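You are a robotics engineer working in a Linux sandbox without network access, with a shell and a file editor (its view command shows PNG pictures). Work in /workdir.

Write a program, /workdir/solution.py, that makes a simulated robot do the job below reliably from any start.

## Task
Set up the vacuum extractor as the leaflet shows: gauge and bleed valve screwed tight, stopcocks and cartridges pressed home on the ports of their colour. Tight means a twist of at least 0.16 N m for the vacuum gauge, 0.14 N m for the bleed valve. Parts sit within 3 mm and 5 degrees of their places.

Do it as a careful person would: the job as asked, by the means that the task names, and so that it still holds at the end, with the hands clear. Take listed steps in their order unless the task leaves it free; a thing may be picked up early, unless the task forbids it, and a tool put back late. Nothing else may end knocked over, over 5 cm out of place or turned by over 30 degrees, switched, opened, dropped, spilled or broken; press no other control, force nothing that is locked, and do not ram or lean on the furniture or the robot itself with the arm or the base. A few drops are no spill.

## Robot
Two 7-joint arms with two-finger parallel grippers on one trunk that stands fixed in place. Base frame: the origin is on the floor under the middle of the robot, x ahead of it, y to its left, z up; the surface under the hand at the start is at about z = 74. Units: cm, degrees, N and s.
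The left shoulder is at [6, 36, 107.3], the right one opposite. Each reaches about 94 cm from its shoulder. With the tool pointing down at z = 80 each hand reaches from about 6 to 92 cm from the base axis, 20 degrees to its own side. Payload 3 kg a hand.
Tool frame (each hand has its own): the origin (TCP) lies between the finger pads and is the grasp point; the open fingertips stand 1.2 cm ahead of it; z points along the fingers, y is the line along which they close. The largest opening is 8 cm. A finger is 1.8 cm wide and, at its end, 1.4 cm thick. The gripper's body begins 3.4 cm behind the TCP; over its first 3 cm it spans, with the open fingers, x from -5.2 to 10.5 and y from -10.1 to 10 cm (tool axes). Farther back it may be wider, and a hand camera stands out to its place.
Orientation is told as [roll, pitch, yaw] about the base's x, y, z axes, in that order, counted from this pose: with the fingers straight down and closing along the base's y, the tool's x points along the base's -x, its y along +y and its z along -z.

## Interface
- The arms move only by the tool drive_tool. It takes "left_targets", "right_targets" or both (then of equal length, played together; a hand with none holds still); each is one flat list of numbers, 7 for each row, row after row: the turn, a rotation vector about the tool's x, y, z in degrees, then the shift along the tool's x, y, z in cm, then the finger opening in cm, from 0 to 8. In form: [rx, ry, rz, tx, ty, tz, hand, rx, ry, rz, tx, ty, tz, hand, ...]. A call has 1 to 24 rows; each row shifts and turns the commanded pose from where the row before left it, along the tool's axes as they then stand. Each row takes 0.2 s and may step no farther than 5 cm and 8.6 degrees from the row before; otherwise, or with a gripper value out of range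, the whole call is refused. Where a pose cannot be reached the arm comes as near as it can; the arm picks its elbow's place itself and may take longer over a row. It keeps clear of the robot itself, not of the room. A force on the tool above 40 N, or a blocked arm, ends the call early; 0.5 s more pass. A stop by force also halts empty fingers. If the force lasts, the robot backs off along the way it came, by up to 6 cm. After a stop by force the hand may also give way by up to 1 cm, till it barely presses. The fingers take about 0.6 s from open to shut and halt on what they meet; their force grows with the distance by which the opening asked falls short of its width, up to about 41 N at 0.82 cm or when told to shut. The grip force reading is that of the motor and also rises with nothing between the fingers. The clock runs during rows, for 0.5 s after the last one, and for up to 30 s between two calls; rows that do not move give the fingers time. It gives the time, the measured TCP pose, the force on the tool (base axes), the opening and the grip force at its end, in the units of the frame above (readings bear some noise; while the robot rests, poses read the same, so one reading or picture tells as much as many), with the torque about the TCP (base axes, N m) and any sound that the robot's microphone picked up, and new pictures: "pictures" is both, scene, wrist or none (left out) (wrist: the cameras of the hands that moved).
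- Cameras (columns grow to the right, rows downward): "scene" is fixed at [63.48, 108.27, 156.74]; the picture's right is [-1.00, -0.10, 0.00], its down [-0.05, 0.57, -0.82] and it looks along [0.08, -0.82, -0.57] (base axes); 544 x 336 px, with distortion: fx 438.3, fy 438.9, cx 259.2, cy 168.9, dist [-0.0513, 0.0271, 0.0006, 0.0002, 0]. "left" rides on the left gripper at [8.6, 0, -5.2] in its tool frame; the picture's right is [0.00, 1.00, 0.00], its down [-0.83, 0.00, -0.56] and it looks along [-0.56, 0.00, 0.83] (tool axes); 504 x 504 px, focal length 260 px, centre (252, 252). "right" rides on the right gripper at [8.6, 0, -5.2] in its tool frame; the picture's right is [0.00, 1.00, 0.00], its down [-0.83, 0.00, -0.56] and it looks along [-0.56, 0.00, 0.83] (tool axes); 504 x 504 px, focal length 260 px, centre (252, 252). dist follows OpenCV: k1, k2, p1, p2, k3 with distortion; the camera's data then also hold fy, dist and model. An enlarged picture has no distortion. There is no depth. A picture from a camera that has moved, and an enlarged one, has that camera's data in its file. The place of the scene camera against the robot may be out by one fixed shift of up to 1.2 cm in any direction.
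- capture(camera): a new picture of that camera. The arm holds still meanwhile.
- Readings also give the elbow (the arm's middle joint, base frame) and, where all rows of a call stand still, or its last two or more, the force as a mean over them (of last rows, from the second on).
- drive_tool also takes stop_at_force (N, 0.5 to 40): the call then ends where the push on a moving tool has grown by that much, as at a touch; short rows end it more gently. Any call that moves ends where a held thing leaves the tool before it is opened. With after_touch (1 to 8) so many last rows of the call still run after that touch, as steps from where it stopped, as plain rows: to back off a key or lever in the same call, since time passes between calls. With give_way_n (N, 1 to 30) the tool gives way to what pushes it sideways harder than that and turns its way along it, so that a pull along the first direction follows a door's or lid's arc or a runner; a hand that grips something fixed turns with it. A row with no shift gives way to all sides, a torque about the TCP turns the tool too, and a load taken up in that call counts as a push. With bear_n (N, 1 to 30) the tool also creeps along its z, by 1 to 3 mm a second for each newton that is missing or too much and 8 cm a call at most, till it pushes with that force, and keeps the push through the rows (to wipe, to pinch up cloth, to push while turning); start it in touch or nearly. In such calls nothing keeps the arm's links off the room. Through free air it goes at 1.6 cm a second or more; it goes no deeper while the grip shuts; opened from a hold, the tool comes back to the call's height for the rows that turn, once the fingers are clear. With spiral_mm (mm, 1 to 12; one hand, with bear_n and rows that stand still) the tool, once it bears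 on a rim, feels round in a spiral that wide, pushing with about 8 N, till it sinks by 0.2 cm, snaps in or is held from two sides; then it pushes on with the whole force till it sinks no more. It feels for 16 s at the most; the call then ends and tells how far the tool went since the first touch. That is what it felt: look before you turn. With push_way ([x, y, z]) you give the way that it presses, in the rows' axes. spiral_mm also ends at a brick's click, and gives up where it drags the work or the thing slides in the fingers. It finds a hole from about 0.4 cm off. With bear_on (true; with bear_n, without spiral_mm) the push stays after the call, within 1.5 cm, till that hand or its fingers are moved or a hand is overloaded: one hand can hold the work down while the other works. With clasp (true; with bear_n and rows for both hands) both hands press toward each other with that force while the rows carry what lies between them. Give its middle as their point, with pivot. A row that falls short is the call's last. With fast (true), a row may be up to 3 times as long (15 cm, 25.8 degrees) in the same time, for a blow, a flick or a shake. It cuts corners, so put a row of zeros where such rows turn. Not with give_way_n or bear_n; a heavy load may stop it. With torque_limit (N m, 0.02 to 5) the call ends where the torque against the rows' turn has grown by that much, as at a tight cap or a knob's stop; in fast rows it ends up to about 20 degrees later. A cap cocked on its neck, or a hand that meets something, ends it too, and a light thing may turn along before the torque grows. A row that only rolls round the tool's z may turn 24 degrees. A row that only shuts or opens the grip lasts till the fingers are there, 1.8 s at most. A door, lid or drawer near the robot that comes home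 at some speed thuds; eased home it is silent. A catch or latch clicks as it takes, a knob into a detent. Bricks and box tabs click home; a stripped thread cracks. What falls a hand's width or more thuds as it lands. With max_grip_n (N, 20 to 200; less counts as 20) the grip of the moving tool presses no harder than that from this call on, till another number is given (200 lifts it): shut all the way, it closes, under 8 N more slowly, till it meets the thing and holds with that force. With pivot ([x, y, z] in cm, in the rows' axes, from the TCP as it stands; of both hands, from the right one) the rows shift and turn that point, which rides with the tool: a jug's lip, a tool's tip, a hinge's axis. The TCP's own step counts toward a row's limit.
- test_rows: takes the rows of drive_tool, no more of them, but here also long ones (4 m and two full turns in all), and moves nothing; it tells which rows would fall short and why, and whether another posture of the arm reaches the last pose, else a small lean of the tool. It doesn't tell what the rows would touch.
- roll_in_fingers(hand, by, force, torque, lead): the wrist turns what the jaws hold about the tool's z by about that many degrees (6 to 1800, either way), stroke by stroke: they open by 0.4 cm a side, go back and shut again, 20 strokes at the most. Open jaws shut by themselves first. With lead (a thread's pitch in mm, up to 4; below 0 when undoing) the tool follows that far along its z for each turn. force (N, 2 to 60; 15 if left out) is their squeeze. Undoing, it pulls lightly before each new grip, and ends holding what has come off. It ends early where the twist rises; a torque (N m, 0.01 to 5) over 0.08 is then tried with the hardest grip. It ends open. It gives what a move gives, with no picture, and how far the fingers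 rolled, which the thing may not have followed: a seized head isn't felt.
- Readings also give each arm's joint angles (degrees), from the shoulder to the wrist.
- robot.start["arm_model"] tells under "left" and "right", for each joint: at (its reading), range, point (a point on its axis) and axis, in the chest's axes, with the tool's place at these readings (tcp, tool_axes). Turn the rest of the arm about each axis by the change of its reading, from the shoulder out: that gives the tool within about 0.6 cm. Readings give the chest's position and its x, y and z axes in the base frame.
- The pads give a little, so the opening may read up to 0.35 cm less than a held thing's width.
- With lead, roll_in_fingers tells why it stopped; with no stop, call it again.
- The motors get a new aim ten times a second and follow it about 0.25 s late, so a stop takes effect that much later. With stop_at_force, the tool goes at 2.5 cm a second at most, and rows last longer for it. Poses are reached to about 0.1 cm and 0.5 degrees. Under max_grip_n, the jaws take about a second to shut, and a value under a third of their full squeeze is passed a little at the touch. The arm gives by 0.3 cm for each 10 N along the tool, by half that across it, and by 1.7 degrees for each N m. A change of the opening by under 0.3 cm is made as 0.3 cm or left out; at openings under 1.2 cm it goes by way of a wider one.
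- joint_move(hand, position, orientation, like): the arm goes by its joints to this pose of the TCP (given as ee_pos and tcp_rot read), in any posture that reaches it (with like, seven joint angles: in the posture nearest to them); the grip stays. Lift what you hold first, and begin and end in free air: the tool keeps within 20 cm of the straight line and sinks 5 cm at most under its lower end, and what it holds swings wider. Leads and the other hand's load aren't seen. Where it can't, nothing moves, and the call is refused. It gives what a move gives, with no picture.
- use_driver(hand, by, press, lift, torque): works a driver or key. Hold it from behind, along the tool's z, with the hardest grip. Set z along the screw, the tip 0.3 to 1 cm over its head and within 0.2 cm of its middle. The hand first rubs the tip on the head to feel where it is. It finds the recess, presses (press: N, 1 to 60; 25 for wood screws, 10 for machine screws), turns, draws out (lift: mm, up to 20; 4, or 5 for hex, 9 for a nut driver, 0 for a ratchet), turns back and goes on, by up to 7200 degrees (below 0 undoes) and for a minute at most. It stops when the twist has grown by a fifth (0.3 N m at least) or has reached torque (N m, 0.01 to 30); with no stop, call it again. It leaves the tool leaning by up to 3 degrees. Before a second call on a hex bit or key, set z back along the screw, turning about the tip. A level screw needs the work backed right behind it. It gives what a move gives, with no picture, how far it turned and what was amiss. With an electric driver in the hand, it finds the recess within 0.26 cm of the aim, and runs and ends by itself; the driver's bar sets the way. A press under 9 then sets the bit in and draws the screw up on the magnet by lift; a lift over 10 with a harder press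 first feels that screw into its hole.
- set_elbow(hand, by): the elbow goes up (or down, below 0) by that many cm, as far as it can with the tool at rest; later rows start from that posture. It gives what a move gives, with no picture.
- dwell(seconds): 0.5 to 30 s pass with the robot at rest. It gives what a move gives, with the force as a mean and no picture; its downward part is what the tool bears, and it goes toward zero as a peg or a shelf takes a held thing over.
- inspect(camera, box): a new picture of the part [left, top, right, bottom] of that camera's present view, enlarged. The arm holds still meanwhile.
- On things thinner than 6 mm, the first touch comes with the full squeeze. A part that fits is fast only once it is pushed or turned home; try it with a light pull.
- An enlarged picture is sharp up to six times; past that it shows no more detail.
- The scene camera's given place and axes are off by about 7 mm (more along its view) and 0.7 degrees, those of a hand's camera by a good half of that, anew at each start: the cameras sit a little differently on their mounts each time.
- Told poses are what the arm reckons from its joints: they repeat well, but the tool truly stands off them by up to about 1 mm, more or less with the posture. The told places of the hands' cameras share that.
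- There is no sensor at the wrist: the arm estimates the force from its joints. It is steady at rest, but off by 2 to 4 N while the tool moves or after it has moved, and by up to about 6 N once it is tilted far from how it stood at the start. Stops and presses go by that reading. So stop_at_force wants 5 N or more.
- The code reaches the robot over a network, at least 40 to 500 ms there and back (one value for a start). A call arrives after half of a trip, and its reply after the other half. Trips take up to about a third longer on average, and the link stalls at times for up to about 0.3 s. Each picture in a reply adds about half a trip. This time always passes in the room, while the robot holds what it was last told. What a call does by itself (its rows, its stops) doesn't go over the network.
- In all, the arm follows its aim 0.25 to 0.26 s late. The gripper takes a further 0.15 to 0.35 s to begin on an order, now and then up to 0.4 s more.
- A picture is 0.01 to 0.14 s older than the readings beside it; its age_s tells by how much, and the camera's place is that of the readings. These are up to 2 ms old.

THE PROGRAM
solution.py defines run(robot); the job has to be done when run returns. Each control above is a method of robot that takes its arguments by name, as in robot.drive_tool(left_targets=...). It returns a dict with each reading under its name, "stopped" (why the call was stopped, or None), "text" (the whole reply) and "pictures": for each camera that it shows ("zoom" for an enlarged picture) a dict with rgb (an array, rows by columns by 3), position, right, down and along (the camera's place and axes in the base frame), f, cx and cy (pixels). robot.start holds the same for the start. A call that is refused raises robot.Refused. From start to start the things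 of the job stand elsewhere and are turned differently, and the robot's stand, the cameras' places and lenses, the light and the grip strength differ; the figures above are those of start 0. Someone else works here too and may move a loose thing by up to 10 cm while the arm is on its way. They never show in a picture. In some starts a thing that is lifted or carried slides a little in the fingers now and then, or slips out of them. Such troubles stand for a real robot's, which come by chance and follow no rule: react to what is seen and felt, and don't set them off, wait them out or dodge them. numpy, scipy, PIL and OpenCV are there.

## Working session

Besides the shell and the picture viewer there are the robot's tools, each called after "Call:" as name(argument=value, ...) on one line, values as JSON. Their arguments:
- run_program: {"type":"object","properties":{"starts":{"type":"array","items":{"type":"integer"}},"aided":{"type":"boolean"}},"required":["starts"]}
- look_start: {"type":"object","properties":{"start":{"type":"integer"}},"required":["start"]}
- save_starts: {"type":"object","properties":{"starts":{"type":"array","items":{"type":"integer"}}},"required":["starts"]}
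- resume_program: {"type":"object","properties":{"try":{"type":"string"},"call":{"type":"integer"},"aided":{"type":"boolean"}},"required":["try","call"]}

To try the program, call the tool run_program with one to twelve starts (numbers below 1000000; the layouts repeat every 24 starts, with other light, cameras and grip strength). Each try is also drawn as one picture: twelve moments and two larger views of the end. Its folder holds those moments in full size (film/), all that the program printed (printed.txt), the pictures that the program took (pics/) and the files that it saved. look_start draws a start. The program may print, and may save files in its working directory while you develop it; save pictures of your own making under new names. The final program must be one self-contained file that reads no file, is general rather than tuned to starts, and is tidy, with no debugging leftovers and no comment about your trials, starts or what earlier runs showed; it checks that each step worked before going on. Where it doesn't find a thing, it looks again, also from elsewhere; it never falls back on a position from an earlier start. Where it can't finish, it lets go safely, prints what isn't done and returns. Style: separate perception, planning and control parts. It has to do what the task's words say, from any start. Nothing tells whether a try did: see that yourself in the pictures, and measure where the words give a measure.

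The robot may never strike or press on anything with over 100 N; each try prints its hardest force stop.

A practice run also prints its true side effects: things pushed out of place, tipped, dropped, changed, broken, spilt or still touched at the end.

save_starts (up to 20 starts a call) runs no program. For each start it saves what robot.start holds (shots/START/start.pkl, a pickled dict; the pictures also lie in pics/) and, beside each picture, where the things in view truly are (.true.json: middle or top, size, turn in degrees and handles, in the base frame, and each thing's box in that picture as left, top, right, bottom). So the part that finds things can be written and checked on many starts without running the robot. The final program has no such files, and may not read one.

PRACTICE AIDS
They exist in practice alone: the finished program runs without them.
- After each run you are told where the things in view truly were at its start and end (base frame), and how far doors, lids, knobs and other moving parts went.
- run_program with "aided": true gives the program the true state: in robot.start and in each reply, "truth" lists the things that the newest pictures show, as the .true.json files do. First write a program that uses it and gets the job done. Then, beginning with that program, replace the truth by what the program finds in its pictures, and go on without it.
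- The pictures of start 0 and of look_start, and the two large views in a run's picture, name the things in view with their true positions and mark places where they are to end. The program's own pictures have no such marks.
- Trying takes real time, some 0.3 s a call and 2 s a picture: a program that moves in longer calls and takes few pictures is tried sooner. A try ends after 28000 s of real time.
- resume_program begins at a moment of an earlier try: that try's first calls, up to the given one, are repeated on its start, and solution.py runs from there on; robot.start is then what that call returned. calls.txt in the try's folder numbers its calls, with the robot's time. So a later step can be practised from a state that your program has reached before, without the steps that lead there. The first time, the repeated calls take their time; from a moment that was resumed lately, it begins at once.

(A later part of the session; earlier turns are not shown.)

```bash
cd /workdir && cat src/3_*.py src/4_*.py
```

```text
# ======================================================================
# Planning
# ======================================================================

SIGN = {"left": 1, "right": -1}
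OTHER = {"left": "right", "right": "left"}
# The hand that handles each part.
SIDE = {"tank": "left", "rack": "left", "tube": "left", "gauge": "left", "valve": "left",
        "lid": "right", "stopcock": "right", "cartridge": "right"}
SHOULDER = {side: np.array([6, 36 * sign, 107.3]) for side, sign in SIGN.items()}


def split(tool, side):
    """A tool's orientation as a lean (rotation vector) after a yaw, counted within the wrist's range."""
    axis = np.cross((0, 0, -1), tool[:3, 2])
    lean = axis * (180 - tilt_of(tool)) / max(np.linalg.norm(axis), 1e-9)
    middle = -85 * SIGN[side]
    return np.r_[lean, middle + wrap(yaw_of(turn(*-lean) @ tool @ FINGERS_DOWN) - middle)]


def between(start, goal, side, step, angle=8.0):
    """Tool poses along the straight way, without the start."""
    begin, end = (np.r_[pose[:3, 3], split(pose, side)] for pose in (start, goal))
    span = end - begin
    count = int(np.ceil(max(np.linalg.norm(span[:3]) / step, np.linalg.norm(span[3:]) / angle, 1)))
    return [frame(*values[:3]) @ turn(*values[3:6]) @ tool_at((0, 0, 0), values[6])
            for values in np.linspace(begin, end, count + 1)[1:]]


def route(start, goal, side, body, things, floor, margin=1.5):
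    """Tool poses from start to goal that carry the body's points (tool frame) over the floor and the things."""
    poses = [start] + between(start, goal, side, 3.0)
    clouds = [apply(pose, body) for pose in poses]
    needed = np.array([pose[2, 3] + max(lift_over(points, things, margin), floor - points[:, 2].min())
                       for pose, points in zip(poses, clouds)])
    needed = np.max([needed, np.r_[needed[1:], 0], np.r_[0, needed[:-1]]], axis=0)
    heights = np.minimum(np.maximum.accumulate(needed), np.maximum.accumulate(needed[::-1])[::-1])
    poses = [raised(pose, height - pose[2, 3]) for pose, height in zip(poses, heights)]
    return [poses[0], *poses, poses[-1], goal, goal]


def lift_over(points, things, margin):
    """How far the points must rise to pass over the things."""
    lift = 0
    for thing in things:
        level = inv(upright(thing.pose))
        corners, local = apply(level @ thing.pose, thing.shape.corners), apply(level, points)
        low, high = corners.min(0) - margin, corners.max(0) + margin
        over = ((local > low) & (local < high))[:, :2].all(1)
        if over.any():
            lift = max(lift, high[2] - local[over, 2].min())
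    return lift


def wrist_points(tool, side):
    """The wrist's middle, and the end of the forearm, which stands off it toward the shoulder."""
    wrist = apply(tool, (0, 0, -20.7))
    aside = np.cross(tool[:3, 2], np.cross(SHOULDER[side] - wrist, tool[:3, 2]))
    return np.array([wrist, wrist + 8.8 * aside / np.linalg.norm(aside)])


def reach_margin(tool, side):
    """How much farther the arm could stretch; below 0 where the pose is beyond the arm or the wrist."""
    wrist, forearm = wrist_points(tool, side) - SHOULDER[side]
    roll = SIGN[side] * (split(tool, side)[3] - bearing(wrist))
    most_lean = min(69, 47 + abs(wrap(bearing(tool[:, 2]) - bearing(wrist))) / 2)
    return min(71.9 - np.linalg.norm(forearm), (roll + 195) / 3, (80 - roll) / 3, (most_lean - 180 + tilt_of(tool)) / 3)


def within_reach(tool, side):
    """The tool pose, drawn level toward the shoulder if it lies too far out for the arm."""
    while np.linalg.norm(wrist_points(tool, side)[1] - SHOULDER[side]) > 71.4:
        inward = (SHOULDER[side] - tool[:3, 3]) * (1, 1, 0)
        tool = moved(tool, 0.5 * inward / np.linalg.norm(inward))
    return tool


def clearance(points, things, enough=3.0):
    """The least distance, up to enough, of the points from the bench and the things."""
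    least = min(enough, points[:, 2].min() - BENCH, (BACK + 0.3 * (points[:, 2] - BENCH) - points[:, 0]).min())
    for thing in things:
        local = apply(inv(thing.pose), points)
        low, high = thing.shape.bounds
        near = local[((local > low - least) & (local < high + least)).all(1)]
        if len(near) and least > -0.5:
            least = min(least, thing.shape.distance(near))
    return least


@lru_cache
def hand_points(opening):
    """The gripper's skin, closely spaced near the fingers."""
    fine, coarse = hand_shape(opening).skin(0.5), hand_shape(opening).skin(1.5)
    return np.vstack([fine[fine[:, 2] > -5], coarse[coarse[:, 2] <= -5]])


def pose_cost(tool, side, opening, things, rise=8):
    """How ill suited a tool pose is, with the way up from it; infinite where it is no option."""
    margin = min(reach_margin(tool, side), reach_margin(raised(tool, rise), side))
    if margin < 0.8:
        return np.inf
    room = clearance(apply(tool, hand_points(opening)), things, 1.0)
    if room < 0.12 or clearance(wrist_points(tool, side), things, 7) < 6.5:
        return np.inf
    return 1 / room + 2 * max(0, 3.5 - margin) + abs(split(tool, side)[3] + 60 * SIGN[side]) / 200


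def cheapest(options):
    """Of tuples that begin with a cost, the one with the least."""
    return min(options, key=first, default=(np.inf, None))


def feasible(options):
    """Of tuples that begin with a cost, those where it is finite; the cheapest first."""
    return sorted((option for option in options if option[0] < np.inf), key=first)


# For each part: the height of the TCP over its foot, the yaws of the hand against it, and whether it may lean.
# A stopcock turns between the pads unless they meet a pair of its six flats.
ANY_YAW = range(0, 360, 10)
GRIPS = {"rack": (9.4, (90, 270), False), "lid": (4.72, (90, 270), False),
         "tube": (9.55, ANY_YAW, True), "gauge": (3.1, ANY_YAW, False), "valve": (3.25, ANY_YAW, False),
         "stopcock": (4.08, range(0, 360, 60), False), "cartridge": (6.2, ANY_YAW, True)}
LONG = ("rack", "lid")
# These sit alike however they are turned about their axis.
ROUND = ("tube", "valve", "cartridge")


def plan_place(kind, grip, seat, side, things):
    """The cost and the tool pose that put a part, held at grip (in the tool frame), into a seat."""
    spins = ANY_YAW if kind in ROUND or seat.base.kind in STOCK else (0,)
    tools = [seat.pose @ turn(0, 0, spin) @ inv(grip) for spin in spins]
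    return cheapest((pose_cost(tool, side, OPENING[kind], things), tool) for tool in tools)


def mishaps(part, hold):
    """A cost for a hold that is like those that have failed on the part."""
    return 4 * sum(distance < 1 and angle < 25 for distance, angle in (apart(hold, bad) for bad in part.bad_holds))


def pick_options(part, side, things):
    """The cost and the tool pose, in the part's frame, of each way to take a standing part; the best first."""
    height, yaws, may_lean = GRIPS[part.kind]
    options = []
    for lean, yaw in itertools.product((0, 10, -10, 20, -20, 30, -30) if may_lean else (0,), yaws):
        hold = tool_at((0, 0, height), yaw, lean)
        cost = pose_cost(part.pose @ hold, side, OPENING[part.kind], things)
        options.append((cost + max(lean, -1.5 * lean) / 5 + mishaps(part, hold), hold))
    return feasible(options)


def plan_pick(part, seat, side, things):
    """The tool pose, in the part's frame, from which the part can be taken and put into the seat."""
    least, best, placing = np.inf, None, {}
    for cost, hold in pick_options(part, side, things):
        if cost > least:
            break
        key = (hold[2] if part.kind in ROUND else hold).round(3).tobytes()
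        if key not in placing:
            placing[key] = plan_place(part.kind, inv(hold), seat, side, things)[0]
        if cost + placing[key] < least:
            least, best = cost + placing[key], hold
    if best is None:
        raise Trouble(f"no room or reach to take the {part} to its place")
    return best


def corner_first(mouth, side):
    """Poses that lead a long part into the tank along two walls, first with the corner nearest the shoulder."""
    mirror = np.diag([-SIGN[side], -1, 1, 1])
    corner = frame(11.4, 3.5, 0)
    stages = ((-0.3, -0.3, 0.6, -7, 3), (-0.3, -0.3, -0.45, -7, 3), (0.22, -0.3, -0.45, -7, 3),
              (0.22, -0.3, -0.45, -7, 0), (0.22, 0.2, -0.45, -7, 0), (0.22, 0.2, -0.45, 0, 0),
              (0.22, 0.2, -0.6, 0, 0), (0, 0, -1.0, 0, 0))
    return [mouth @ mirror @ frame(x, y, z) @ corner @ turn(roll, pitch, 0) @ inv(corner) @ mirror
            for x, y, z, roll, pitch in stages]


def tank_grip(tank_pose):
    """The tool pose that takes the tank by the middle of its front wall."""
    return tank_pose @ tool_at((0, -3.9, TANK_RIM - 0.8))


def outline_gap(tank_pose, points):
    """The least level distance of the points from the tank's outline."""
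    out = np.abs(apply(inv(tank_pose), points)[:, :2]) - (12.2, 4.2)
    return np.linalg.norm(np.maximum(out, 0), axis=1).min(initial=np.inf)


def room_needed(part, side, things):
    """For each way to take a part, the points of the hand that lie low enough to meet the closed tank."""
    hand = hand_shape(OPENING[part.kind]).skin(1.0)
    clouds = [apply(part.pose @ hold, hand) for _, hold in pick_options(part, side, things)
              if part.kind != "stopcock" or abs(hold[1, 1]) > 0.99]
    return [points[points[:, 2] < BENCH + TANK_RIM + 1.5] for points in clouds]


def plan_tank(tank, things):
    """A place near the tank's own where both hands reach its ports and that leaves room at the small parts."""
    start = upright(tank.pose)
    others = np.vstack([thing.points(1.0) for thing in things])
    needs = [room_needed(part, SIDE[part.kind], [thing for thing in things if thing is not part])
             for part in things if part.kind in ("gauge", "valve", "stopcock")]

    def effort(place):
        margin = min(reach_margin(tool_at(apply(place, (x, 0, 22)), -60 * SIGN[side]), side)
                     for side, x in (("right", PORTS[0]), ("left", BOSSES["valve"])))
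        distance, angle = apart(start, place)
        return 15 * max(0, 2.8 - margin) + (distance > 0) * 8 + distance + angle / 10

    def hindrance(place):
        for options in needs:
            free = sum(outline_gap(place, points) > 0.8 for points in options)
            if free < len(options) / 5:
                return np.inf
        if place is start:
            return 0
        if outline_gap(place, others) < 1.8:
            return np.inf
        way = between(tank_grip(start), tank_grip(place), "left", 1.5)
        return 3 * max(lift_over(apply(tool, base), things, 1.2) for tool in way)

    base = apply(inv(tank_grip(np.eye(4))), Shape().rectangle(12.2, 4.2, 0).points)
    places = [start] + [frame(x, y, start[2, 3], yaw) for x in range(58, 80) for y in range(-6, 17)
                        for yaw in range(-110, -60, 10)]
    best, least = start, np.inf
    for cost, place in feasible(zip(map(effort, places), places)):
        if cost > least:
            break
        cost += hindrance(place)
        if cost < least:
            best, least = place, cost
    return best


def plan_views(points, side, things):
    """Two tool poses, well apart, from which the hand's camera sees most of the points."""
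    middle, hand = points.mean(0), hand_shape(3.0)
    inward = (SHOULDER[side] - middle) * (1, 1, 0) / np.linalg.norm((SHOULDER[side] - middle)[:2])
    options = []
    for yaw, back, pitch in itertools.product(range(0, 360, 30), (0, 6, 12, 18), (0, -20, 20)):
        tool = tool_at(middle + back * inward + (0, 0, 13), yaw, pitch)
        tool = raised(tool, lift_over(apply(tool, hand_points(3.0)), things, 2))
        if reach_margin(tool, side) > 1.5:
            camera = tool @ MOUNT
            local = apply(inv(camera), points)
            seen = (np.abs(local[:, :2]) < 0.85 * local[:, 2:]).all(1)
            seen &= ~hidden(points, camera[:3, 3], [(hand, tool), *screens_of(things)], 0.3)
            options.append((np.linalg.norm(local.mean(0)) / 100 + abs(pitch) / 600 - seen.mean(), tool))
    best = cheapest(options)[1]
    second = cheapest(option for option in options if apart(option[1] @ MOUNT, best @ MOUNT)[0] > 11)[1]
    return [tool for tool in (best, second) if tool is not None]


# The heights on a fallen part's axis at which the pads may close.
STATIONS = {"tube": (8.4, 6.5, 9.3, 4, 1), "gauge": (2.85, 1.95), "valve": (2.85, 1.85), "stopcock": (2.6, 1.75),
            "cartridge": (5.9, 3.7, 1.6)}


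def between_pads(points):
    """The middle and the width, along the tool's y, of those points (tool frame) that closing fingers meet."""
    met = points[(np.abs(points[:, 0]) < 1.05) & (np.abs(points[:, 2] - 0.3) < 1.0), 1]
    return ((met.max() + met.min()) / 2, np.ptp(met)) if len(met) else (0, 0)


def fallen_options(part, side, things, skews):
    """Cost, tool pose and opening of each way to take a fallen part, with the hand skewed against it."""
    skin, options = part.points(0.25), []
    for station, skew, pitch in itertools.product(STATIONS[part.kind], skews, (0, 15, 27, -15, -27, -36, -45, -54)):
        point = apply(part.pose, (0, 0, station))
        for aside in (0, 0.55, -0.55):
            tool = tool_at(point, bearing(part.pose[:, 2]) + skew, pitch) @ frame(aside, 0, -0.2)
            tool = raised(tool, max(0, BENCH + 0.15 - apply(tool, hand_points(3.0))[:, 2].min()))
            x, _, z = apply(inv(tool), point)
            middle, width = between_pads(apply(inv(tool), skin))
            if abs(x) < 0.85 and z < 1.0 and 0 < width < 7.5:
                tool, opening = tool @ frame(0, middle), min(8, np.ceil(4 * width + 3) / 4)
                cost = pose_cost(tool, side, opening, [*things, part], 5) + mishaps(part, inv(part.pose) @ tool)
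                options.append((cost + abs(aside) + abs(station - STATIONS[part.kind][0]) / 4, tool, opening))
                if cost < np.inf:
                    break
    return feasible(options)


def settled_grips(part):
    """The ways (tool frame) in which a part just picked off the bench may have settled between the pads."""
    spins = range(-45, 46, 15) if part.kind == "stopcock" else (0,)
    return [turn(0, swing, 0) @ part.local @ turn(0, 0, spin) for swing in (0, -28, 28) for spin in spins]


def plan_stand(kind, grip, slots, side, things):
    """The cost and the slot in which a held part is best stood up."""
    return cheapest((plan_place(kind, grip, slot, side, things)[0], slot) for slot in slots)


def laying_pitch(kind, grip):
    """The hand's pitch for putting a held part on the bench, the TCP's height there, and how ill the part then lies."""
    body = apply(grip, SHAPES[kind].skin())
    options = []
    for pitch in range(-55, 56):
        tool = tool_at((0, 0, 0), 0, pitch)
        part, hand = (apply(tool, points)[:, 2].min() for points in (body, hand_points(3.0)))
        misfit = abs(tilt_of(tool @ grip) - (0 if kind in LONG else 90)) + abs(pitch) / 50
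        options.append((misfit + 40 * max(0, part - hand), pitch, BENCH + max(0.03 - part, 0.15 - hand)))
    return cheapest(options)


def plan_lay(kind, grip, side, things):
    """The tool pose that puts a held part on a clear patch of the bench, so that its own hand can take it well."""
    _, pitch, z = laying_pitch(kind, grip)
    spots = [np.array([x, y * SIGN[SIDE[kind]], z]) for x in range(60, 78, 3) for y in range(-6, 43, 3)]
    spots = feasible((spot[0] / 10 - room_at(spot, things), spot)
                     for spot in spots if reach_margin(tool_at(spot, -60 * SIGN[side]), side) > 3)
    options = []
    for (cost, spot), yaw in itertools.product(spots[:12], range(0, 360, 20)):
        tool = tool_at(spot, yaw, pitch)
        pose = tool @ grip
        if clearance(apply(raised(pose, 1.2), SHAPES[kind].skin(1.0)), things) > 1:
            again = tool if kind in LONG else tool_at(spot + (0, 0, 1), bearing(-pose[:, 2]), 27)
            cost += pose_cost(tool, side, 8.0, things) + pose_cost(again, SIDE[kind], 8.0, things)
            options.append((cost, tool))
    if not feasible(options):
        raise Trouble(f"no clear patch for the {kind}")
    return cheapest(options)[1]


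def room_at(spot, things):
    """The level distance, up to 14 cm, from a spot to the nearest thing."""
    return min([14, *(np.linalg.norm((thing.points(1.5) - spot)[:, :2], axis=1).min() for thing in things)])


def plan_rescue(part, slots, things):
    """Side, tool pose and opening with which to take a fallen part: to stand it up, or else to lay it down better."""
    own = SIDE[part.kind]
    on_end = abs(part.pose[2, 2]) > 0.97
    square = range(0, 360, 20) if on_end else (0, 180)
    oblique = () if on_end else (25, 50, 90, 130, 155, 205, 230, 270, 310, 335)
    for side in sorted(SIGN, key=lambda side: side != own):
        options = fallen_options(part, side, things, square)
        standing_up = feasible((cost + plan_stand(part.kind, inv(tool) @ part.pose, slots, side, things)[0], tool, opening)
                               for cost, tool, opening in options[:30] if (inv(tool) @ part.pose)[2, 2] < -0.35)
        laying = feasible((cost + laying_pitch(part.kind, inv(tool) @ part.pose)[0] / 5, tool, opening)
                          for cost, tool, opening in (options or fallen_options(part, side, things, oblique))[:60])
        if standing_up or laying:
            return side, *(standing_up or laying)[0][1:]
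    raise Trouble(f"the {part} lies where no hand can take it")


# ======================================================================
# Control
# ======================================================================

class Arm:
    """One arm with its gripper and camera."""

    def __init__(self, robot, side, readings):
        self.robot, self.side, self.readings = robot, side, readings
        # The opening asked for, the opening at the last grasp, what is held, and the sounds so far.
        self.jaws, self.width, self.load, self.heard = 8.0, 0.0, [], ""
        self.correction = np.eye(4)

    def read(self, name):
        return np.array(self.readings[f"{self.side}_{name}"], float)

    @property
    def pose(self):
        pose = frame(*self.read("ee_pos"))
        pose[:3, :3] = Rotation.from_euler("xyz", self.read("tcp_rot"), degrees=True).as_matrix()
        return pose @ FINGERS_DOWN

    @property
    def opening(self):
        return float(self.read("opening"))

    def call(self, control, **arguments):
        """Gives the reason why the call was stopped, or None."""
        try:
            reply = getattr(self.robot, control)(**arguments)
        except self.robot.Refused as refusal:
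            raise Trouble(f"the {self.side} arm refused: {refusal}") from refusal
        self.readings.update(reply)
        self.heard += str(reply.get("heard", ""))
        return reply["stopped"]

    def drive(self, rows, **options):
        """Plays the rows; tells whether they were stopped."""
        for start in range(0, len(rows), 24):
            targets = [float(value) for row in rows[start:start + 24] for value in (*row, self.jaws)]
            stopped = self.call("drive_tool", **{f"{self.side}_targets": targets}, **options)
            if self.load and self.opening < self.width - 0.3:
                raise Trouble(f"the {self.load[0]} slipped in the fingers")
            if stopped:
                return True
        return False

    def feel(self, *goals, step=4.0, **options):
        """Moves through the poses; tells whether something stopped the hand."""
        poses = [self.pose]
        for goal in goals:
            poses += between(poses[-1], goal, self.side, step)
        steps = [inv(before) @ after for before, after in zip(poses, poses[1:])]
        return self.drive([np.r_[rotvec(one), one[:3, 3]] for one in steps], **options)

    def move(self, *goals, **options):
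        if self.feel(*goals, **options):
            raise Trouble(f"the {self.side} hand met something on its way")

    def rise(self, height, step=1.5):
        self.move(*[raised(self.pose, height)] * 2, step=step)

    def grip(self, opening):
        self.jaws = float(np.clip(opening, 0, 8))
        self.drive([np.zeros(6)] * 6)

    def grasp(self, thing, narrowest, widest):
        self.grip(0)
        if not narrowest < self.opening < widest:
            raise Trouble(f"the fingers did not close on the {thing} as they should")
        self.width = self.opening
        thing.put(thing.pose, self)

    def still_holds(self):
        """Shuts the fingers anew on the load; tells whether it is still between them."""
        if not self.load:
            return False
        self.width = 0.0
        self.grip(0)
        self.width = self.opening
        return self.width > 0.3

    def screw(self, lead, torque):
        """Turns what the fingers hold clockwise, stroke by stroke; tells whether the twist reached the torque."""
        for _ in range(5):
            stopped = self.call("roll_in_fingers", hand=self.side, by=1080, force=15, torque=torque, lead=lead)
            self.jaws = min(8.0, self.opening)
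            if stopped:
                return "rose to the torque" in stopped
        return False

    def look(self, points=None, screens=()):
        """A picture of the hand's camera, enlarged round the points."""
        box = [0, 0, 504, 504]
        if points is not None:
            local = apply(inv(self.pose @ MOUNT @ self.correction), points)
            pixels = np.clip(252 + 260 * local[:, :2] / np.maximum(local[:, 2:], 1), 0, 504)
            half = np.clip(np.ptp(pixels, axis=0).max() / 2 + 10, 42, 252)
            middle = np.clip((pixels.min(0) + pixels.max(0)) / 2, half, 504 - half)
            box = [int(value) for value in (*middle - half, *middle + half)]
        picture = self.robot.inspect(camera=self.side, box=box)["pictures"]["zoom"]
        return View(picture, self.correction, [(hand_shape(self.opening), self.pose), *screens])
```

```bash
cd /workdir && sed -n 1,300p src/5_job.py
```

```text
# ======================================================================
# The job
# ======================================================================

class Workplace:
    """The two arms and the things known to be round them."""

    def __init__(self, robot):
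        readings = dict(robot.start)
        self.arms = {side: Arm(robot, side, readings) for side in SIGN}
        self.things = []

    def every(self, kind):
        return [thing for thing in self.things if thing.kind == kind]

    def the(self, kind):
        return self.every(kind)[0]

    def others(self, *things):
        left_out = [part for thing in things for part in thing.family]
        return [thing for thing in self.things if thing not in left_out and not thing.lost]

    def travel(self, arm, goal):
        for other in self.arms.values():
            if other is not arm:
                self.park(other)
        self.follow_route(arm, within_reach(goal, arm.side))

    def park(self, arm):
        rest = tool_at((52, 42 * SIGN[arm.side], 110), -30 * SIGN[arm.side])
        if apart(arm.pose, rest)[0] > 2:
            self.follow_route(arm, rest)

    def follow_route(self, arm, goal):
        body = np.vstack([hand_shape(max(arm.jaws, arm.opening)).skin(1.2)]
                         + [apply(part.local, part.shape.skin(1.0)) for part in arm.load])
        floor = BENCH + (TANK_RIM + 1.5 if level_distance(arm.pose, goal) > 5 else 0)
        arm.move(*route(arm.pose, goal, arm.side, body, self.others(*arm.load), floor))


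STANDS = {"left": ("tank", "rack", "tube holder", "fitting holder"),
          "right": ("lid", "stopcock holder", "cartridge holder")}
# The agreement from which one picture is enough to tell where a thing stands.
SURE = {"tank": 0.42, "rack": 0.62, "lid": 0.68, "tube holder": 0.45, "fitting holder": 0.5,
        "stopcock holder": 0.64, "cartridge holder": 0.6}


class Scout(Workplace):
    """Moves the hand cameras about to find and measure things."""

    def view(self, arm, thing, points=None):
        return arm.look(points, screens_of(self.others(thing)))

    def search(self, arm, things, middle, spans):
        """Looks for standing things round a place, from one viewpoint after another."""
        sightings, sign = {thing: [] for thing in things}, SIGN[arm.side]
        known = self.others(*things, *arm.load)
        x, y = np.clip(middle[0] - 2, 55, 71), sign * np.clip(sign * middle[1], 6, 45)
        for dx, dy, yaw in ((0, 0, 0), (-4, 7, -50), (-7, -3, 35), (-8, 4, -120)):
            self.travel(arm, tool_at((x + dx, y + sign * dy, 109), sign * yaw, 15))
            view = arm.look(None, screens_of(arm.load))
            for thing, earlier in list(sightings.items()):
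                found = [(mark, pose) for mark, pose in search_bench(view, thing.whole, middle, spans)
                         if clearance(apply(standing(pose), thing.shape.skin(1.0)) + (0, 0, 0.5), known) > -0.4]
                mark, pose = found[0] if found else (0, thing.pose)
                if mark > SURE[thing.kind] or any(mark > 0.3 and apart(pose, seen)[0] < 1.5 for seen in earlier):
                    thing.pose = standing(facing_like(pose, thing.pose))
                    del sightings[thing]
                earlier.append(pose)
            if not sightings:
                return view
        raise Trouble(f"the {next(iter(sightings))} is not to be found")

    def survey(self, arm, target):
        """Finds the things on the arm's side and calibrates its camera on one of them."""
        things = [Thing(kind, frame(yaw=-90)) for kind in STANDS[arm.side]]
        for thing in things:
            for kind, place in STOCK.get(thing.kind, ()):
                Thing(kind, thing.pose @ frame(*place), thing)
        view = self.search(arm, things, (73, 19 * SIGN[arm.side]), (22, 28))
        self.things += [part for thing in things for part in thing.family]
        target = self.the(target)
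        for _ in range(3):
            if self.calibrate(arm, target):
                break
            self.search(arm, [target], target.pose[:2, 3], (13, 13))
        else:
            raise Trouble(f"the {arm.side} camera could not be calibrated")
        view.pose = view.told @ arm.correction
        for thing in things:
            if thing is not target:
                thing.pose = fit_standing(view, thing.whole, thing.pose)[1]

    def calibrate(self, arm, thing):
        groups, poses = [], []
        for height, yaws in ((24, (0, -90, -180)), (16, (-180, -90))):
            groups.append([])
            for yaw in yaws:
                self.travel(arm, tool_at(thing.pose[:3, 3] + (0, 0, height), yaw * SIGN[arm.side]))
                view = arm.look()
                rough = candidates([view], thing.shape, spun(thing.pose, range(-4, 5)), (2.4, 2.4), 0.2)[0]
                groups[-1].append(view)
                poses.append(fit([view], thing.shape, rough, (3, 3, 1, 1, 1, 20), 0.4))
                if agreement([view], thing.shape, poses[-1]) < 0.5:
                    return False
        correction, pose = calibrate(groups, thing.shape, poses)
        if min(agreement([view], thing.shape, pose) for group in groups for view in group) < 0.5:
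            return False
        arm.correction, thing.pose = correction, pose
        return True

    def locate(self, arm, thing):
        """Measures where a thing stands, with all that it bears, near its known place."""
        whole = thing.whole
        view = self.view(arm, thing, apply(thing.pose, whole.corners * (1.1, 1.3, 1)))
        mark, thing.pose = fit_standing(view, whole, thing.pose)
        if thing.kind == "tank" and not thing.load:
            thing.pose = fit([view], feet_shape(), thing.pose, STANDING)
        return mark, view

    def sight(self, arm, thing, viewpoint):
        """Measures a standing thing from a viewpoint, given in its frame; looks farther if it seems to have gone."""
        needed = 0.45 if thing.kind in STOCK else SURE[thing.kind]
        for _ in range(4):
            self.travel(arm, upright(thing.pose) @ viewpoint)
            before = thing.pose
            mark, view = self.locate(arm, thing)
            if mark < needed:
                thing.pose, needed = before, 0.25
                self.search(arm, [thing], before[:2, 3], (13, 13))
                if apart(before, thing.pose)[0] > 1.5:
                    raise Moved(f"the {thing} has been moved")
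            elif apart(before, thing.pose)[0] < 1.2:
                return view
        raise Trouble(f"the {thing} does not keep its place")

    def measure(self, arm, part):
        """Measures from close by where a part rests."""
        view = self.view(arm, part, apply(part.pose, part.shape.corners))
        mark, part.pose = best_fit([view], part.shape, [part.pose], (0.3, 0.3, 0.03, 0.3, 0.3, 2), 0.15)
        return mark, view

    def measure_held(self, arm, part, grips):
        """Measures how a part lies in the fingers, from guesses at that in the tool frame."""
        view = self.view(arm, part, apply(part.pose, part.shape.corners + (0, 0, -0.5)))
        mark, pose = max((fit_held(view, part.shape, arm.pose @ grip, arm.pose) for grip in grips), key=first)
        if mark > 0.3:
            part.pose = pose
        return mark, view

    def measure_seat(self, arm, seat):
        """Measures from close by where a seat's base lies round its mouth."""
        base, shape, trust = seat.base, seat.base.whole, (0.3, 0.3, 0.02, 0.05, 0.05, 0.2)
        if base.kind in SLOT_RADIUS:
            shape.ring(*seat.spot[:2, 3], base.shape.height, SLOT_RADIUS[base.kind], 48)
            trust = (0.15, 0.15, 0.15, 0.05, 0.05, 0.2)
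        mouth = upright(raised(seat.pose, seat.depth))
        view = self.view(arm, base, apply(mouth, Shape().ring(0, 0, 0, 2.5).points))
        mark, base.pose = best_fit([view], shape, [base.pose], trust, 0.15, mouth)
        return mark, view

    def measure_seated(self, arm, part):
        view = self.view(arm, part, apply(part.pose, part.shape.corners))
        rough = candidates([view], part.shape, [part.pose], (0.6, 0.6), 0.06)
        mark, part.pose = best_fit([view], part.shape, [part.pose, *rough], (0.3, 0.3, 0.15, 2, 2, 5), 0.2)
        return mark, view

    def read_colours(self, arm, kind):
        holder = self.the(f"{kind} holder")
        for yaw in (90, 130, 50, 90):
            with suppress(Moved):
                view = self.sight(arm, holder, tool_at((0, -2, 20), yaw, 15))
                for part in holder.load:
                    part.colour = part_colour(view, part, part.pose)
            if {part.colour for part in self.every(kind)} == set(COLOURS):
                return
        raise Trouble(f"the colours in the {holder} are not clear")

    def read_ports(self, arm):
        """Tells the lid's ends apart by the brass boss; gives the place of each colour's port."""
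        lid = self.the("lid")
        for yaw in (0, 40, -40, 0):
            with suppress(Moved):
                view = self.sight(arm, lid, tool_at((0, 0, 19), yaw + np.copysign(90, -yaw_of(lid.pose))))
                brass, black = (view.colours(apply(lid.pose, Shape().ring(x, 0, BOSS_TOP, 0.86).points)).sum()
                                for x in BOSSES.values())
                if black > brass:
                    lid.pose = lid.pose @ turn(0, 0, 180)
                ports = {ring_colour(view, lid.pose, x, LID_TOP, 0.95): x for x in PORTS}
                if set(ports) == set(COLOURS):
                    return ports
        raise Trouble("the colours of the ports are not clear")


class Finder(Scout):
    """Looks for parts that have got lost."""

    def find(self, part, seat):
        """Finds a part in its seat, in a slot near the place where it was lost, or else on the bench."""
        places = feasible((level_distance(part.pose, place.pose), place) for place in (seat, *free_slots(part)))
        if not any(self.find_perched(part, place) for distance, place in places if distance < 15):
            if part.fast or not (self.find_long if part.kind in LONG else self.find_fallen)(part):
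                raise Missing(f"the {part} is not to be found")
        part.lost = False

    def two_views(self, part, points):
        """Pictures of the points from two sides, by the part's own hand unless they lie far over."""
        own = SIDE[part.kind]
        arm = self.arms[own if SIGN[own] * points[:, 1].mean() > -10 else OTHER[own]]
        views = []
        for tool in plan_views(points, arm.side, self.others(part)):
            self.travel(arm, tool)
            views.append(self.view(arm, part, points))
        return views

    def find_perched(self, part, seat):
        """Tells whether the part stands in the seat."""
        stand = seat.base.root
        for _ in range(2):
            with suppress(Trouble):
                self.sight(self.arms[SIDE[part.kind]], stand, tool_at((0, -2, stand.whole.height + 14), 90, 15))
                break
        views = self.two_views(part, apply(seat.pose, part.shape.corners))
        mark, pose = fit_perched(views, part, seat.pose)
        sits = apart(pose, seat.pose)[0] < seat.play + 0.15 and tilt_of(pose) < 5
        if mark > 0.42 and sits and colour_fits(views, part, pose):
            part.put(pose, seat.base)
        return part.carrier is seat.base

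    def overviews(self, part):
        """Pictures of the bench from above, first round the place where the part was lost."""
        own = SIDE[part.kind]
        for side in (own, OTHER[own]):
            sign = SIGN[side]
            y = np.clip(sign * part.pose[1, 3], 8, 40)
            for x, y, yaw in ((70, y, 0), (67, y, -90), (68, 12, -170), (62, 45, -60)):
                self.travel(self.arms[side], tool_at((x, sign * y, 109), sign * yaw, 15))
                yield self.view(self.arms[side], part)

    def find_fallen(self, part):
        """Tells whether a small part has been found lying about."""
        things, tried = self.others(part), []
        for overview in self.overviews(part):
            for point in telltales(overview, part, things, 3):
                if all(np.linalg.norm(point - other) > 1.5 for other in tried):
                    tried.append(point)
                    views = self.two_views(part, point + Shape().ring(0, 0, 0, part.shape.height).points)
                    if self.settle_on(part, views, fit_fallen(views, part, point, overview.eye)):
                        return True
        return False

    def find_long(self, part):
        """Tells whether the rack or the lid has been found, upright or askew."""
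        for overview in self.overviews(part):
            pose = facing_like(search_bench(overview, part.shape, part.pose[:2, 3], (18, 18))[0][1], part.pose)
            views = self.two_views(part, apply(pose, part.shape.corners))
            if self.settle_on(part, views, fit_askew(views, part.shape, pose)):
                return True
        return False

    def settle_on(self, part, views, fits):
        """Takes the best of the fits, given as (agreement, pose), that can be the part; tells whether there is one."""
        solid = [thing for thing in self.others(part) if thing is not part.home]
        for mark, pose in sorted(fits, key=first, reverse=True):
            room = clearance(apply(pose, part.shape.skin()), solid)
            if mark > 0.44 and room > -0.45 and colour_fits(views, part, pose):
                part.pose = pose
                return True
        return False


# Lead in mm and the wrist's twist, which lies above the part's by the friction of the joint.
THREADS = {"gauge": (1.0, 0.34), "valve": (2.0, 0.27)}
PUSH_FITS = ("stopcock", "cartridge")


class Handler(Finder):
    """Takes parts up and puts them down."""

    def take(self, arm, part, seat):
        """Grasps a part that stands ready, so that it can go to the seat."""
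        hold, stand = plan_pick(part, seat, arm.side, self.others(part)), part.root
        arm.jaws = OPENING[part.kind]
        if tilt_of(stand.pose) < 2 and stand.pose[2, 3] < BENCH + 0.5:
            over = inv(stand.pose) @ part.pose @ hold
            self.sight(arm, stand, raised(over, max(8, 15 - over[2, 3])))
        else:
            self.travel(arm, raised(part.pose @ hold, 8))
        self.seize(arm, part, hold, WIDTH[part.kind] - 0.45, WIDTH[part.kind] + 0.25)

    def seize(self, arm, part, hold, narrowest, widest):
        """From above a part: measures it once more, then grasps it at the hold, a tool pose in its frame."""
        arm.move(*[raised(part.pose @ hold, 3.5)] * 2)
        mark, view = self.measure(arm, part)
        if mark < 0.3 or not colour_fits([view], part, part.pose):
            raise Trouble(f"the {part} is not in its place")
        goal = part.pose @ hold
        part.bad_holds.append(hold)
```

```bash
cd /workdir && sed -n 300,600p src/5_job.py
```

```text
        part.bad_holds.append(hold)
        arm.move(raised(goal, 2.2))
        if arm.feel(goal, step=1, stop_at_force=7) and apart(arm.pose, goal)[0] > 0.25:
            raise Trouble(f"the fingers met the {part} too early")
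        arm.grasp(part, narrowest, widest)
        part.bad_holds.pop()

    def bring(self, arm, part, seat):
        """Carries the held part to the mouth of a seat; gives the seat, turned as the part is to meet it."""
        base, stand = seat.base, seat.base.root
        tool = plan_place(part.kind, part.local, seat, arm.side, self.others(part))[1]
        if tool is None:
            raise Trouble(f"the {part} cannot be put there as it is held")
        seat = seat._replace(spot=inv(base.pose) @ tool @ part.local)
        over = raised(tool, seat.depth + 2)
        if base.kind not in STOCK:
            self.sight(arm, stand, inv(stand.pose) @ over @ frame(-7 if part.kind in LONG else 0))
        if base.kind in STOCK or part.kind in LONG:
            self.travel(arm, raised(seat.pose @ inv(part.local), seat.depth + 2))
        if self.measure_held(arm, part, [part.local])[0] < 0.3:
            raise Trouble(f"it is not clear how the {part} lies in the fingers")
        if part.kind in LONG:
            way = [pose @ inv(part.local) for pose in corner_first(raised(seat.pose, seat.depth), arm.side)]
            arm.move(way[0])
            arm.feel(*(tool for tool in way for _ in range(2)), step=0.3, stop_at_force=22)
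        else:
            self.measure_seat(arm, seat)
            arm.move(raised(seat.pose @ inv(part.local), seat.depth + 0.5))
        return seat

    def insert(self, arm, part, seat, grope=False):
        """Lowers the held part into the seat with a light push."""
        goal = seat.pose @ inv(part.local)
        arm.heard = ""
        arm.feel(raised(goal, -seat.push / 20), step=0.5, stop_at_force=seat.push)
        if grope and (arm.pose - goal)[2, 3] > seat.play:
            arm.drive([np.zeros(6)] * 2, bear_n=8, spiral_mm=3, push_way=(-arm.pose[2, :3]).tolist())
            arm.feel(raised(arm.pose, (goal - arm.pose)[2, 3] - seat.push / 20), step=0.5, stop_at_force=seat.push)
        left = (arm.pose - goal)[2, 3]
        if left > seat.play and "snap" not in arm.heard:
            arm.rise(max(1, seat.depth + 1 - left))
            raise Trouble(f"the {part} stopped {left:.1f} cm short of its seat")

    def deliver(self, arm, part, seat):
        """Gets the held part into a seat; gives the seat as the part has met it, or None if it does not go in."""
        for attempt in range(4):
            try:
                met = self.bring(arm, part, seat)
                self.insert(arm, part, met, attempt > 0 and part.kind not in LONG)
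                return met
            except Trouble as trouble:
                if not arm.still_holds():
                    raise
                print(trouble)
        return None

    def fasten(self, arm, part, seat):
        """Screws or presses the inserted part home, if it is of that kind, and lets go of it."""
        if part.kind in PUSH_FITS:
            for force in (20, 30):
                if "snap" not in arm.heard:
                    arm.feel(raised(arm.pose, -2.4), step=0.15, stop_at_force=force)
            if "snap" not in arm.heard:
                raise Trouble(f"the {part} did not snap home")
        part.put(seat.pose, seat.base)
        if part.kind not in THREADS:
            arm.grip(OPENING[part.kind])
        elif not arm.screw(*THREADS[part.kind]):
            raise Trouble(f"the {part} does not get tight")
        part.fast = part.kind in (*THREADS, *PUSH_FITS)
        arm.rise(4)

    def pick_up(self, part):
        """Takes up a small part that lies about."""
        side, tool, opening = plan_rescue(part, free_slots(part), self.others(part))
        arm = self.arms[side]
        arm.jaws = opening
        self.travel(arm, raised(tool, 6))
        self.seize(arm, part, inv(part.pose) @ tool, 0.3, opening)
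        arm.rise(4, 1.0)
        self.measure_held(arm, part, settled_grips(part))

    def set_down(self, arm, part):
        """Stands the held part in a free slot of its holder, or else lays it on the bench."""
        slot = plan_stand(part.kind, part.local, free_slots(part), arm.side, self.others(part))[1]
        if slot is None or self.deliver(arm, part, slot) is None:
            self.travel(arm, raised(plan_lay(part.kind, part.local, arm.side, self.others(part)), 3))
            self.lower(arm, part)
        self.abandon(arm, part)

    def lower(self, arm, part):
        """Lowers a part, if it is still held, until it touches what is below."""
        with suppress(Trouble):
            if arm.still_holds():
                arm.feel(raised(arm.pose, BENCH - 0.2 - part.points()[:, 2].min()), step=0.5, stop_at_force=6)

    def abandon(self, arm, part):
        """Opens the fingers and lifts them off a part, whose place is then in doubt."""
        part.put(part.pose, None)
        part.lost = True
        if arm.jaws == 0:
            arm.grip(max(OPENING[part.kind], arm.opening + 0.9))
        arm.feel(*[raised(arm.pose, 4)] * 2, step=1.5)


TRIES = 10


class Fitter(Handler):
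    """Carries out single steps, and mends what goes wrong in them."""

    def draw_tank(self):
        """Draws the tank to where both hands reach all its ports."""
        arm, tank = self.arms["left"], self.the("tank")
        for _ in range(TRIES):
            place = plan_tank(tank, self.others(tank))
            if apart(place, tank.pose)[0] < 1.5:
                return
            try:
                self.carry_tank(arm, tank, place)
            except Moved as trouble:
                print(trouble)
            except Trouble as trouble:
                print(trouble)
                self.lower(arm, tank)
                self.abandon(arm, tank)
                tank.pose, tank.lost = standing(tank.pose), False
                self.search(arm, [tank], tank.pose[:2, 3], (13, 13))
        raise Trouble("the tank could not be drawn within reach")

    def carry_tank(self, arm, tank, place):
        arm.jaws = OPENING["tank"]
        self.sight(arm, tank, raised(tank_grip(np.eye(4)), 9))
        hold = tank_grip(upright(tank.pose))
        arm.move(raised(hold, 2.5))
        arm.move(hold, step=1, stop_at_force=8)
        arm.grasp(tank, 0.3, WIDTH["tank"] + 0.25)
        goal = place @ inv(tank.local)
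        arm.move(raised(arm.pose, 0.9), step=0.3)
        body = apply(tank.local, tank.shape.skin(1.0))
        arm.move(*route(raised(hold, 0.9), raised(goal, 0.9), arm.side, body, self.others(tank), BENCH, 1.2), step=1.5)
        arm.move(raised(goal, 0.5))
        arm.move(raised(arm.pose, -0.9), step=0.2)
        tank.put(place, None)
        arm.grip(OPENING["tank"])
        self.sight(arm, tank, raised(tank_grip(np.eye(4)), 9))

    def install(self, part, base, spot):
        """Fits a part at a spot of its base."""
        seat = Seat(base, spot, *ENTRY[part.kind])
        for _ in range(TRIES):
            try:
                self.make_ready(part, seat)
                self.fit(self.arms[SIDE[part.kind]], part, seat)
                return
            except Missing:
                raise
            except Moved as trouble:
                print(trouble)
            except Trouble as trouble:
                print(trouble)
                self.regroup(part)
        raise Trouble(f"the {part} could not be fitted")

    def make_ready(self, part, seat):
        """Sees to it that the part's place is known and that it stands there, ready to be taken."""
        for _ in range(5):
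            if isinstance(part.carrier, Arm):
                self.set_down(part.carrier, part)
            if part.lost:
                self.find(part, seat)
            if part.carrier is not None or part.kind in LONG:
                return
            self.pick_up(part)
        raise Trouble(f"the {part} could not be stood up")

    def fit(self, arm, part, seat):
        seated = part.carrier is seat.base
        if seated and (part.fast or part.kind not in (*THREADS, *PUSH_FITS)):
            return
        self.take(arm, part, seat)
        if seated and part.kind in THREADS:
            self.insert(arm, part, seat)
        else:
            arm.rise(4, 1.0)
            seat = self.deliver(arm, part, seat)
            if seat is None:
                raise Trouble(f"the {part} does not go in")
        self.fasten(arm, part, seat)
        if self.measure_seated(arm, part)[0] < 0.3 or apart(seat.spot, part.local)[0] > 0.45:
            raise Trouble(f"the {part} does not sit as it should")
        part.local = frame(*part.local[:2, 3], seat.spot[2, 3], yaw_of(part.local)) if part.kind in LONG else seat.spot

    def regroup(self, part):
        """After a mishap: unless the part is still held, draws the hand off it."""
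        arm = min(self.arms.values(), key=lambda arm: apart(arm.pose, part.pose)[0])
        if not arm.still_holds():
            self.abandon(arm, part)


class Job(Fitter):
    """The leaflet's steps."""

    def __init__(self, robot):
        super().__init__(robot)
        self.ports = {}
        self.steps = [("finding the things", self.find_things), ("the rack", self.fit_rack),
                      ("the tubes", self.fit_tubes), ("the lid", self.fit_lid),
                      ("the gauge and the bleed valve", self.screw_fittings),
                      ("the stopcocks", self.fit_stopcocks), ("the cartridges", self.fit_cartridges)]

    def find_things(self):
        self.survey(self.arms["right"], "lid")
        self.ports = self.read_ports(self.arms["right"])
        self.survey(self.arms["left"], "rack")

    def fit_rack(self):
        self.draw_tank()
        self.install(self.the("rack"), self.the("tank"), frame(0, 0, TANK_FLOOR))

    def fit_tubes(self):
        for tube, x in zip(self.every("tube"), sorted(PORTS, key=abs)):
            self.install(tube, self.the("rack"), frame(x, 0, RACK_BASE))

    def fit_lid(self):
        self.draw_tank()
        self.install(self.the("lid"), self.the("tank"), frame(0, 0, TANK_RIM - LID_UNDERSIDE))

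    def screw_fittings(self):
        for kind, x in BOSSES.items():
            self.install(self.the(kind), self.the("lid"), frame(x, 0, BOSS_TOP - STEM))

    def fit_by_colour(self, kind, height):
        self.read_colours(self.arms[SIDE[kind]], kind)
        for part in sorted(self.every(kind), key=lambda part: self.ports[part.colour]):
            self.install(part, self.the("lid"), frame(self.ports[part.colour], 0, height))

    def fit_stopcocks(self):
        self.fit_by_colour("stopcock", STOPCOCK_FOOT)

    def fit_cartridges(self):
        self.fit_by_colour("cartridge", CARTRIDGE_FOOT)

    def leave(self):
        """Puts down what is still held and takes the hands away."""
        for arm in self.arms.values():
            for part in list(arm.load):
                try:
                    self.set_down(arm, part)
                except Trouble:
                    self.lower(arm, part)
                    self.abandon(arm, part)
            with suppress(Trouble):
                self.park(arm)


def run(robot):
    job = Job(robot)
    for index, (_, step) in enumerate(job.steps):
        try:
            step()
        except Trouble as trouble:
            print(f"{trouble}; not done: " + ", ".join(name for name, _ in job.steps[index:]))
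            break
    job.leave()
```

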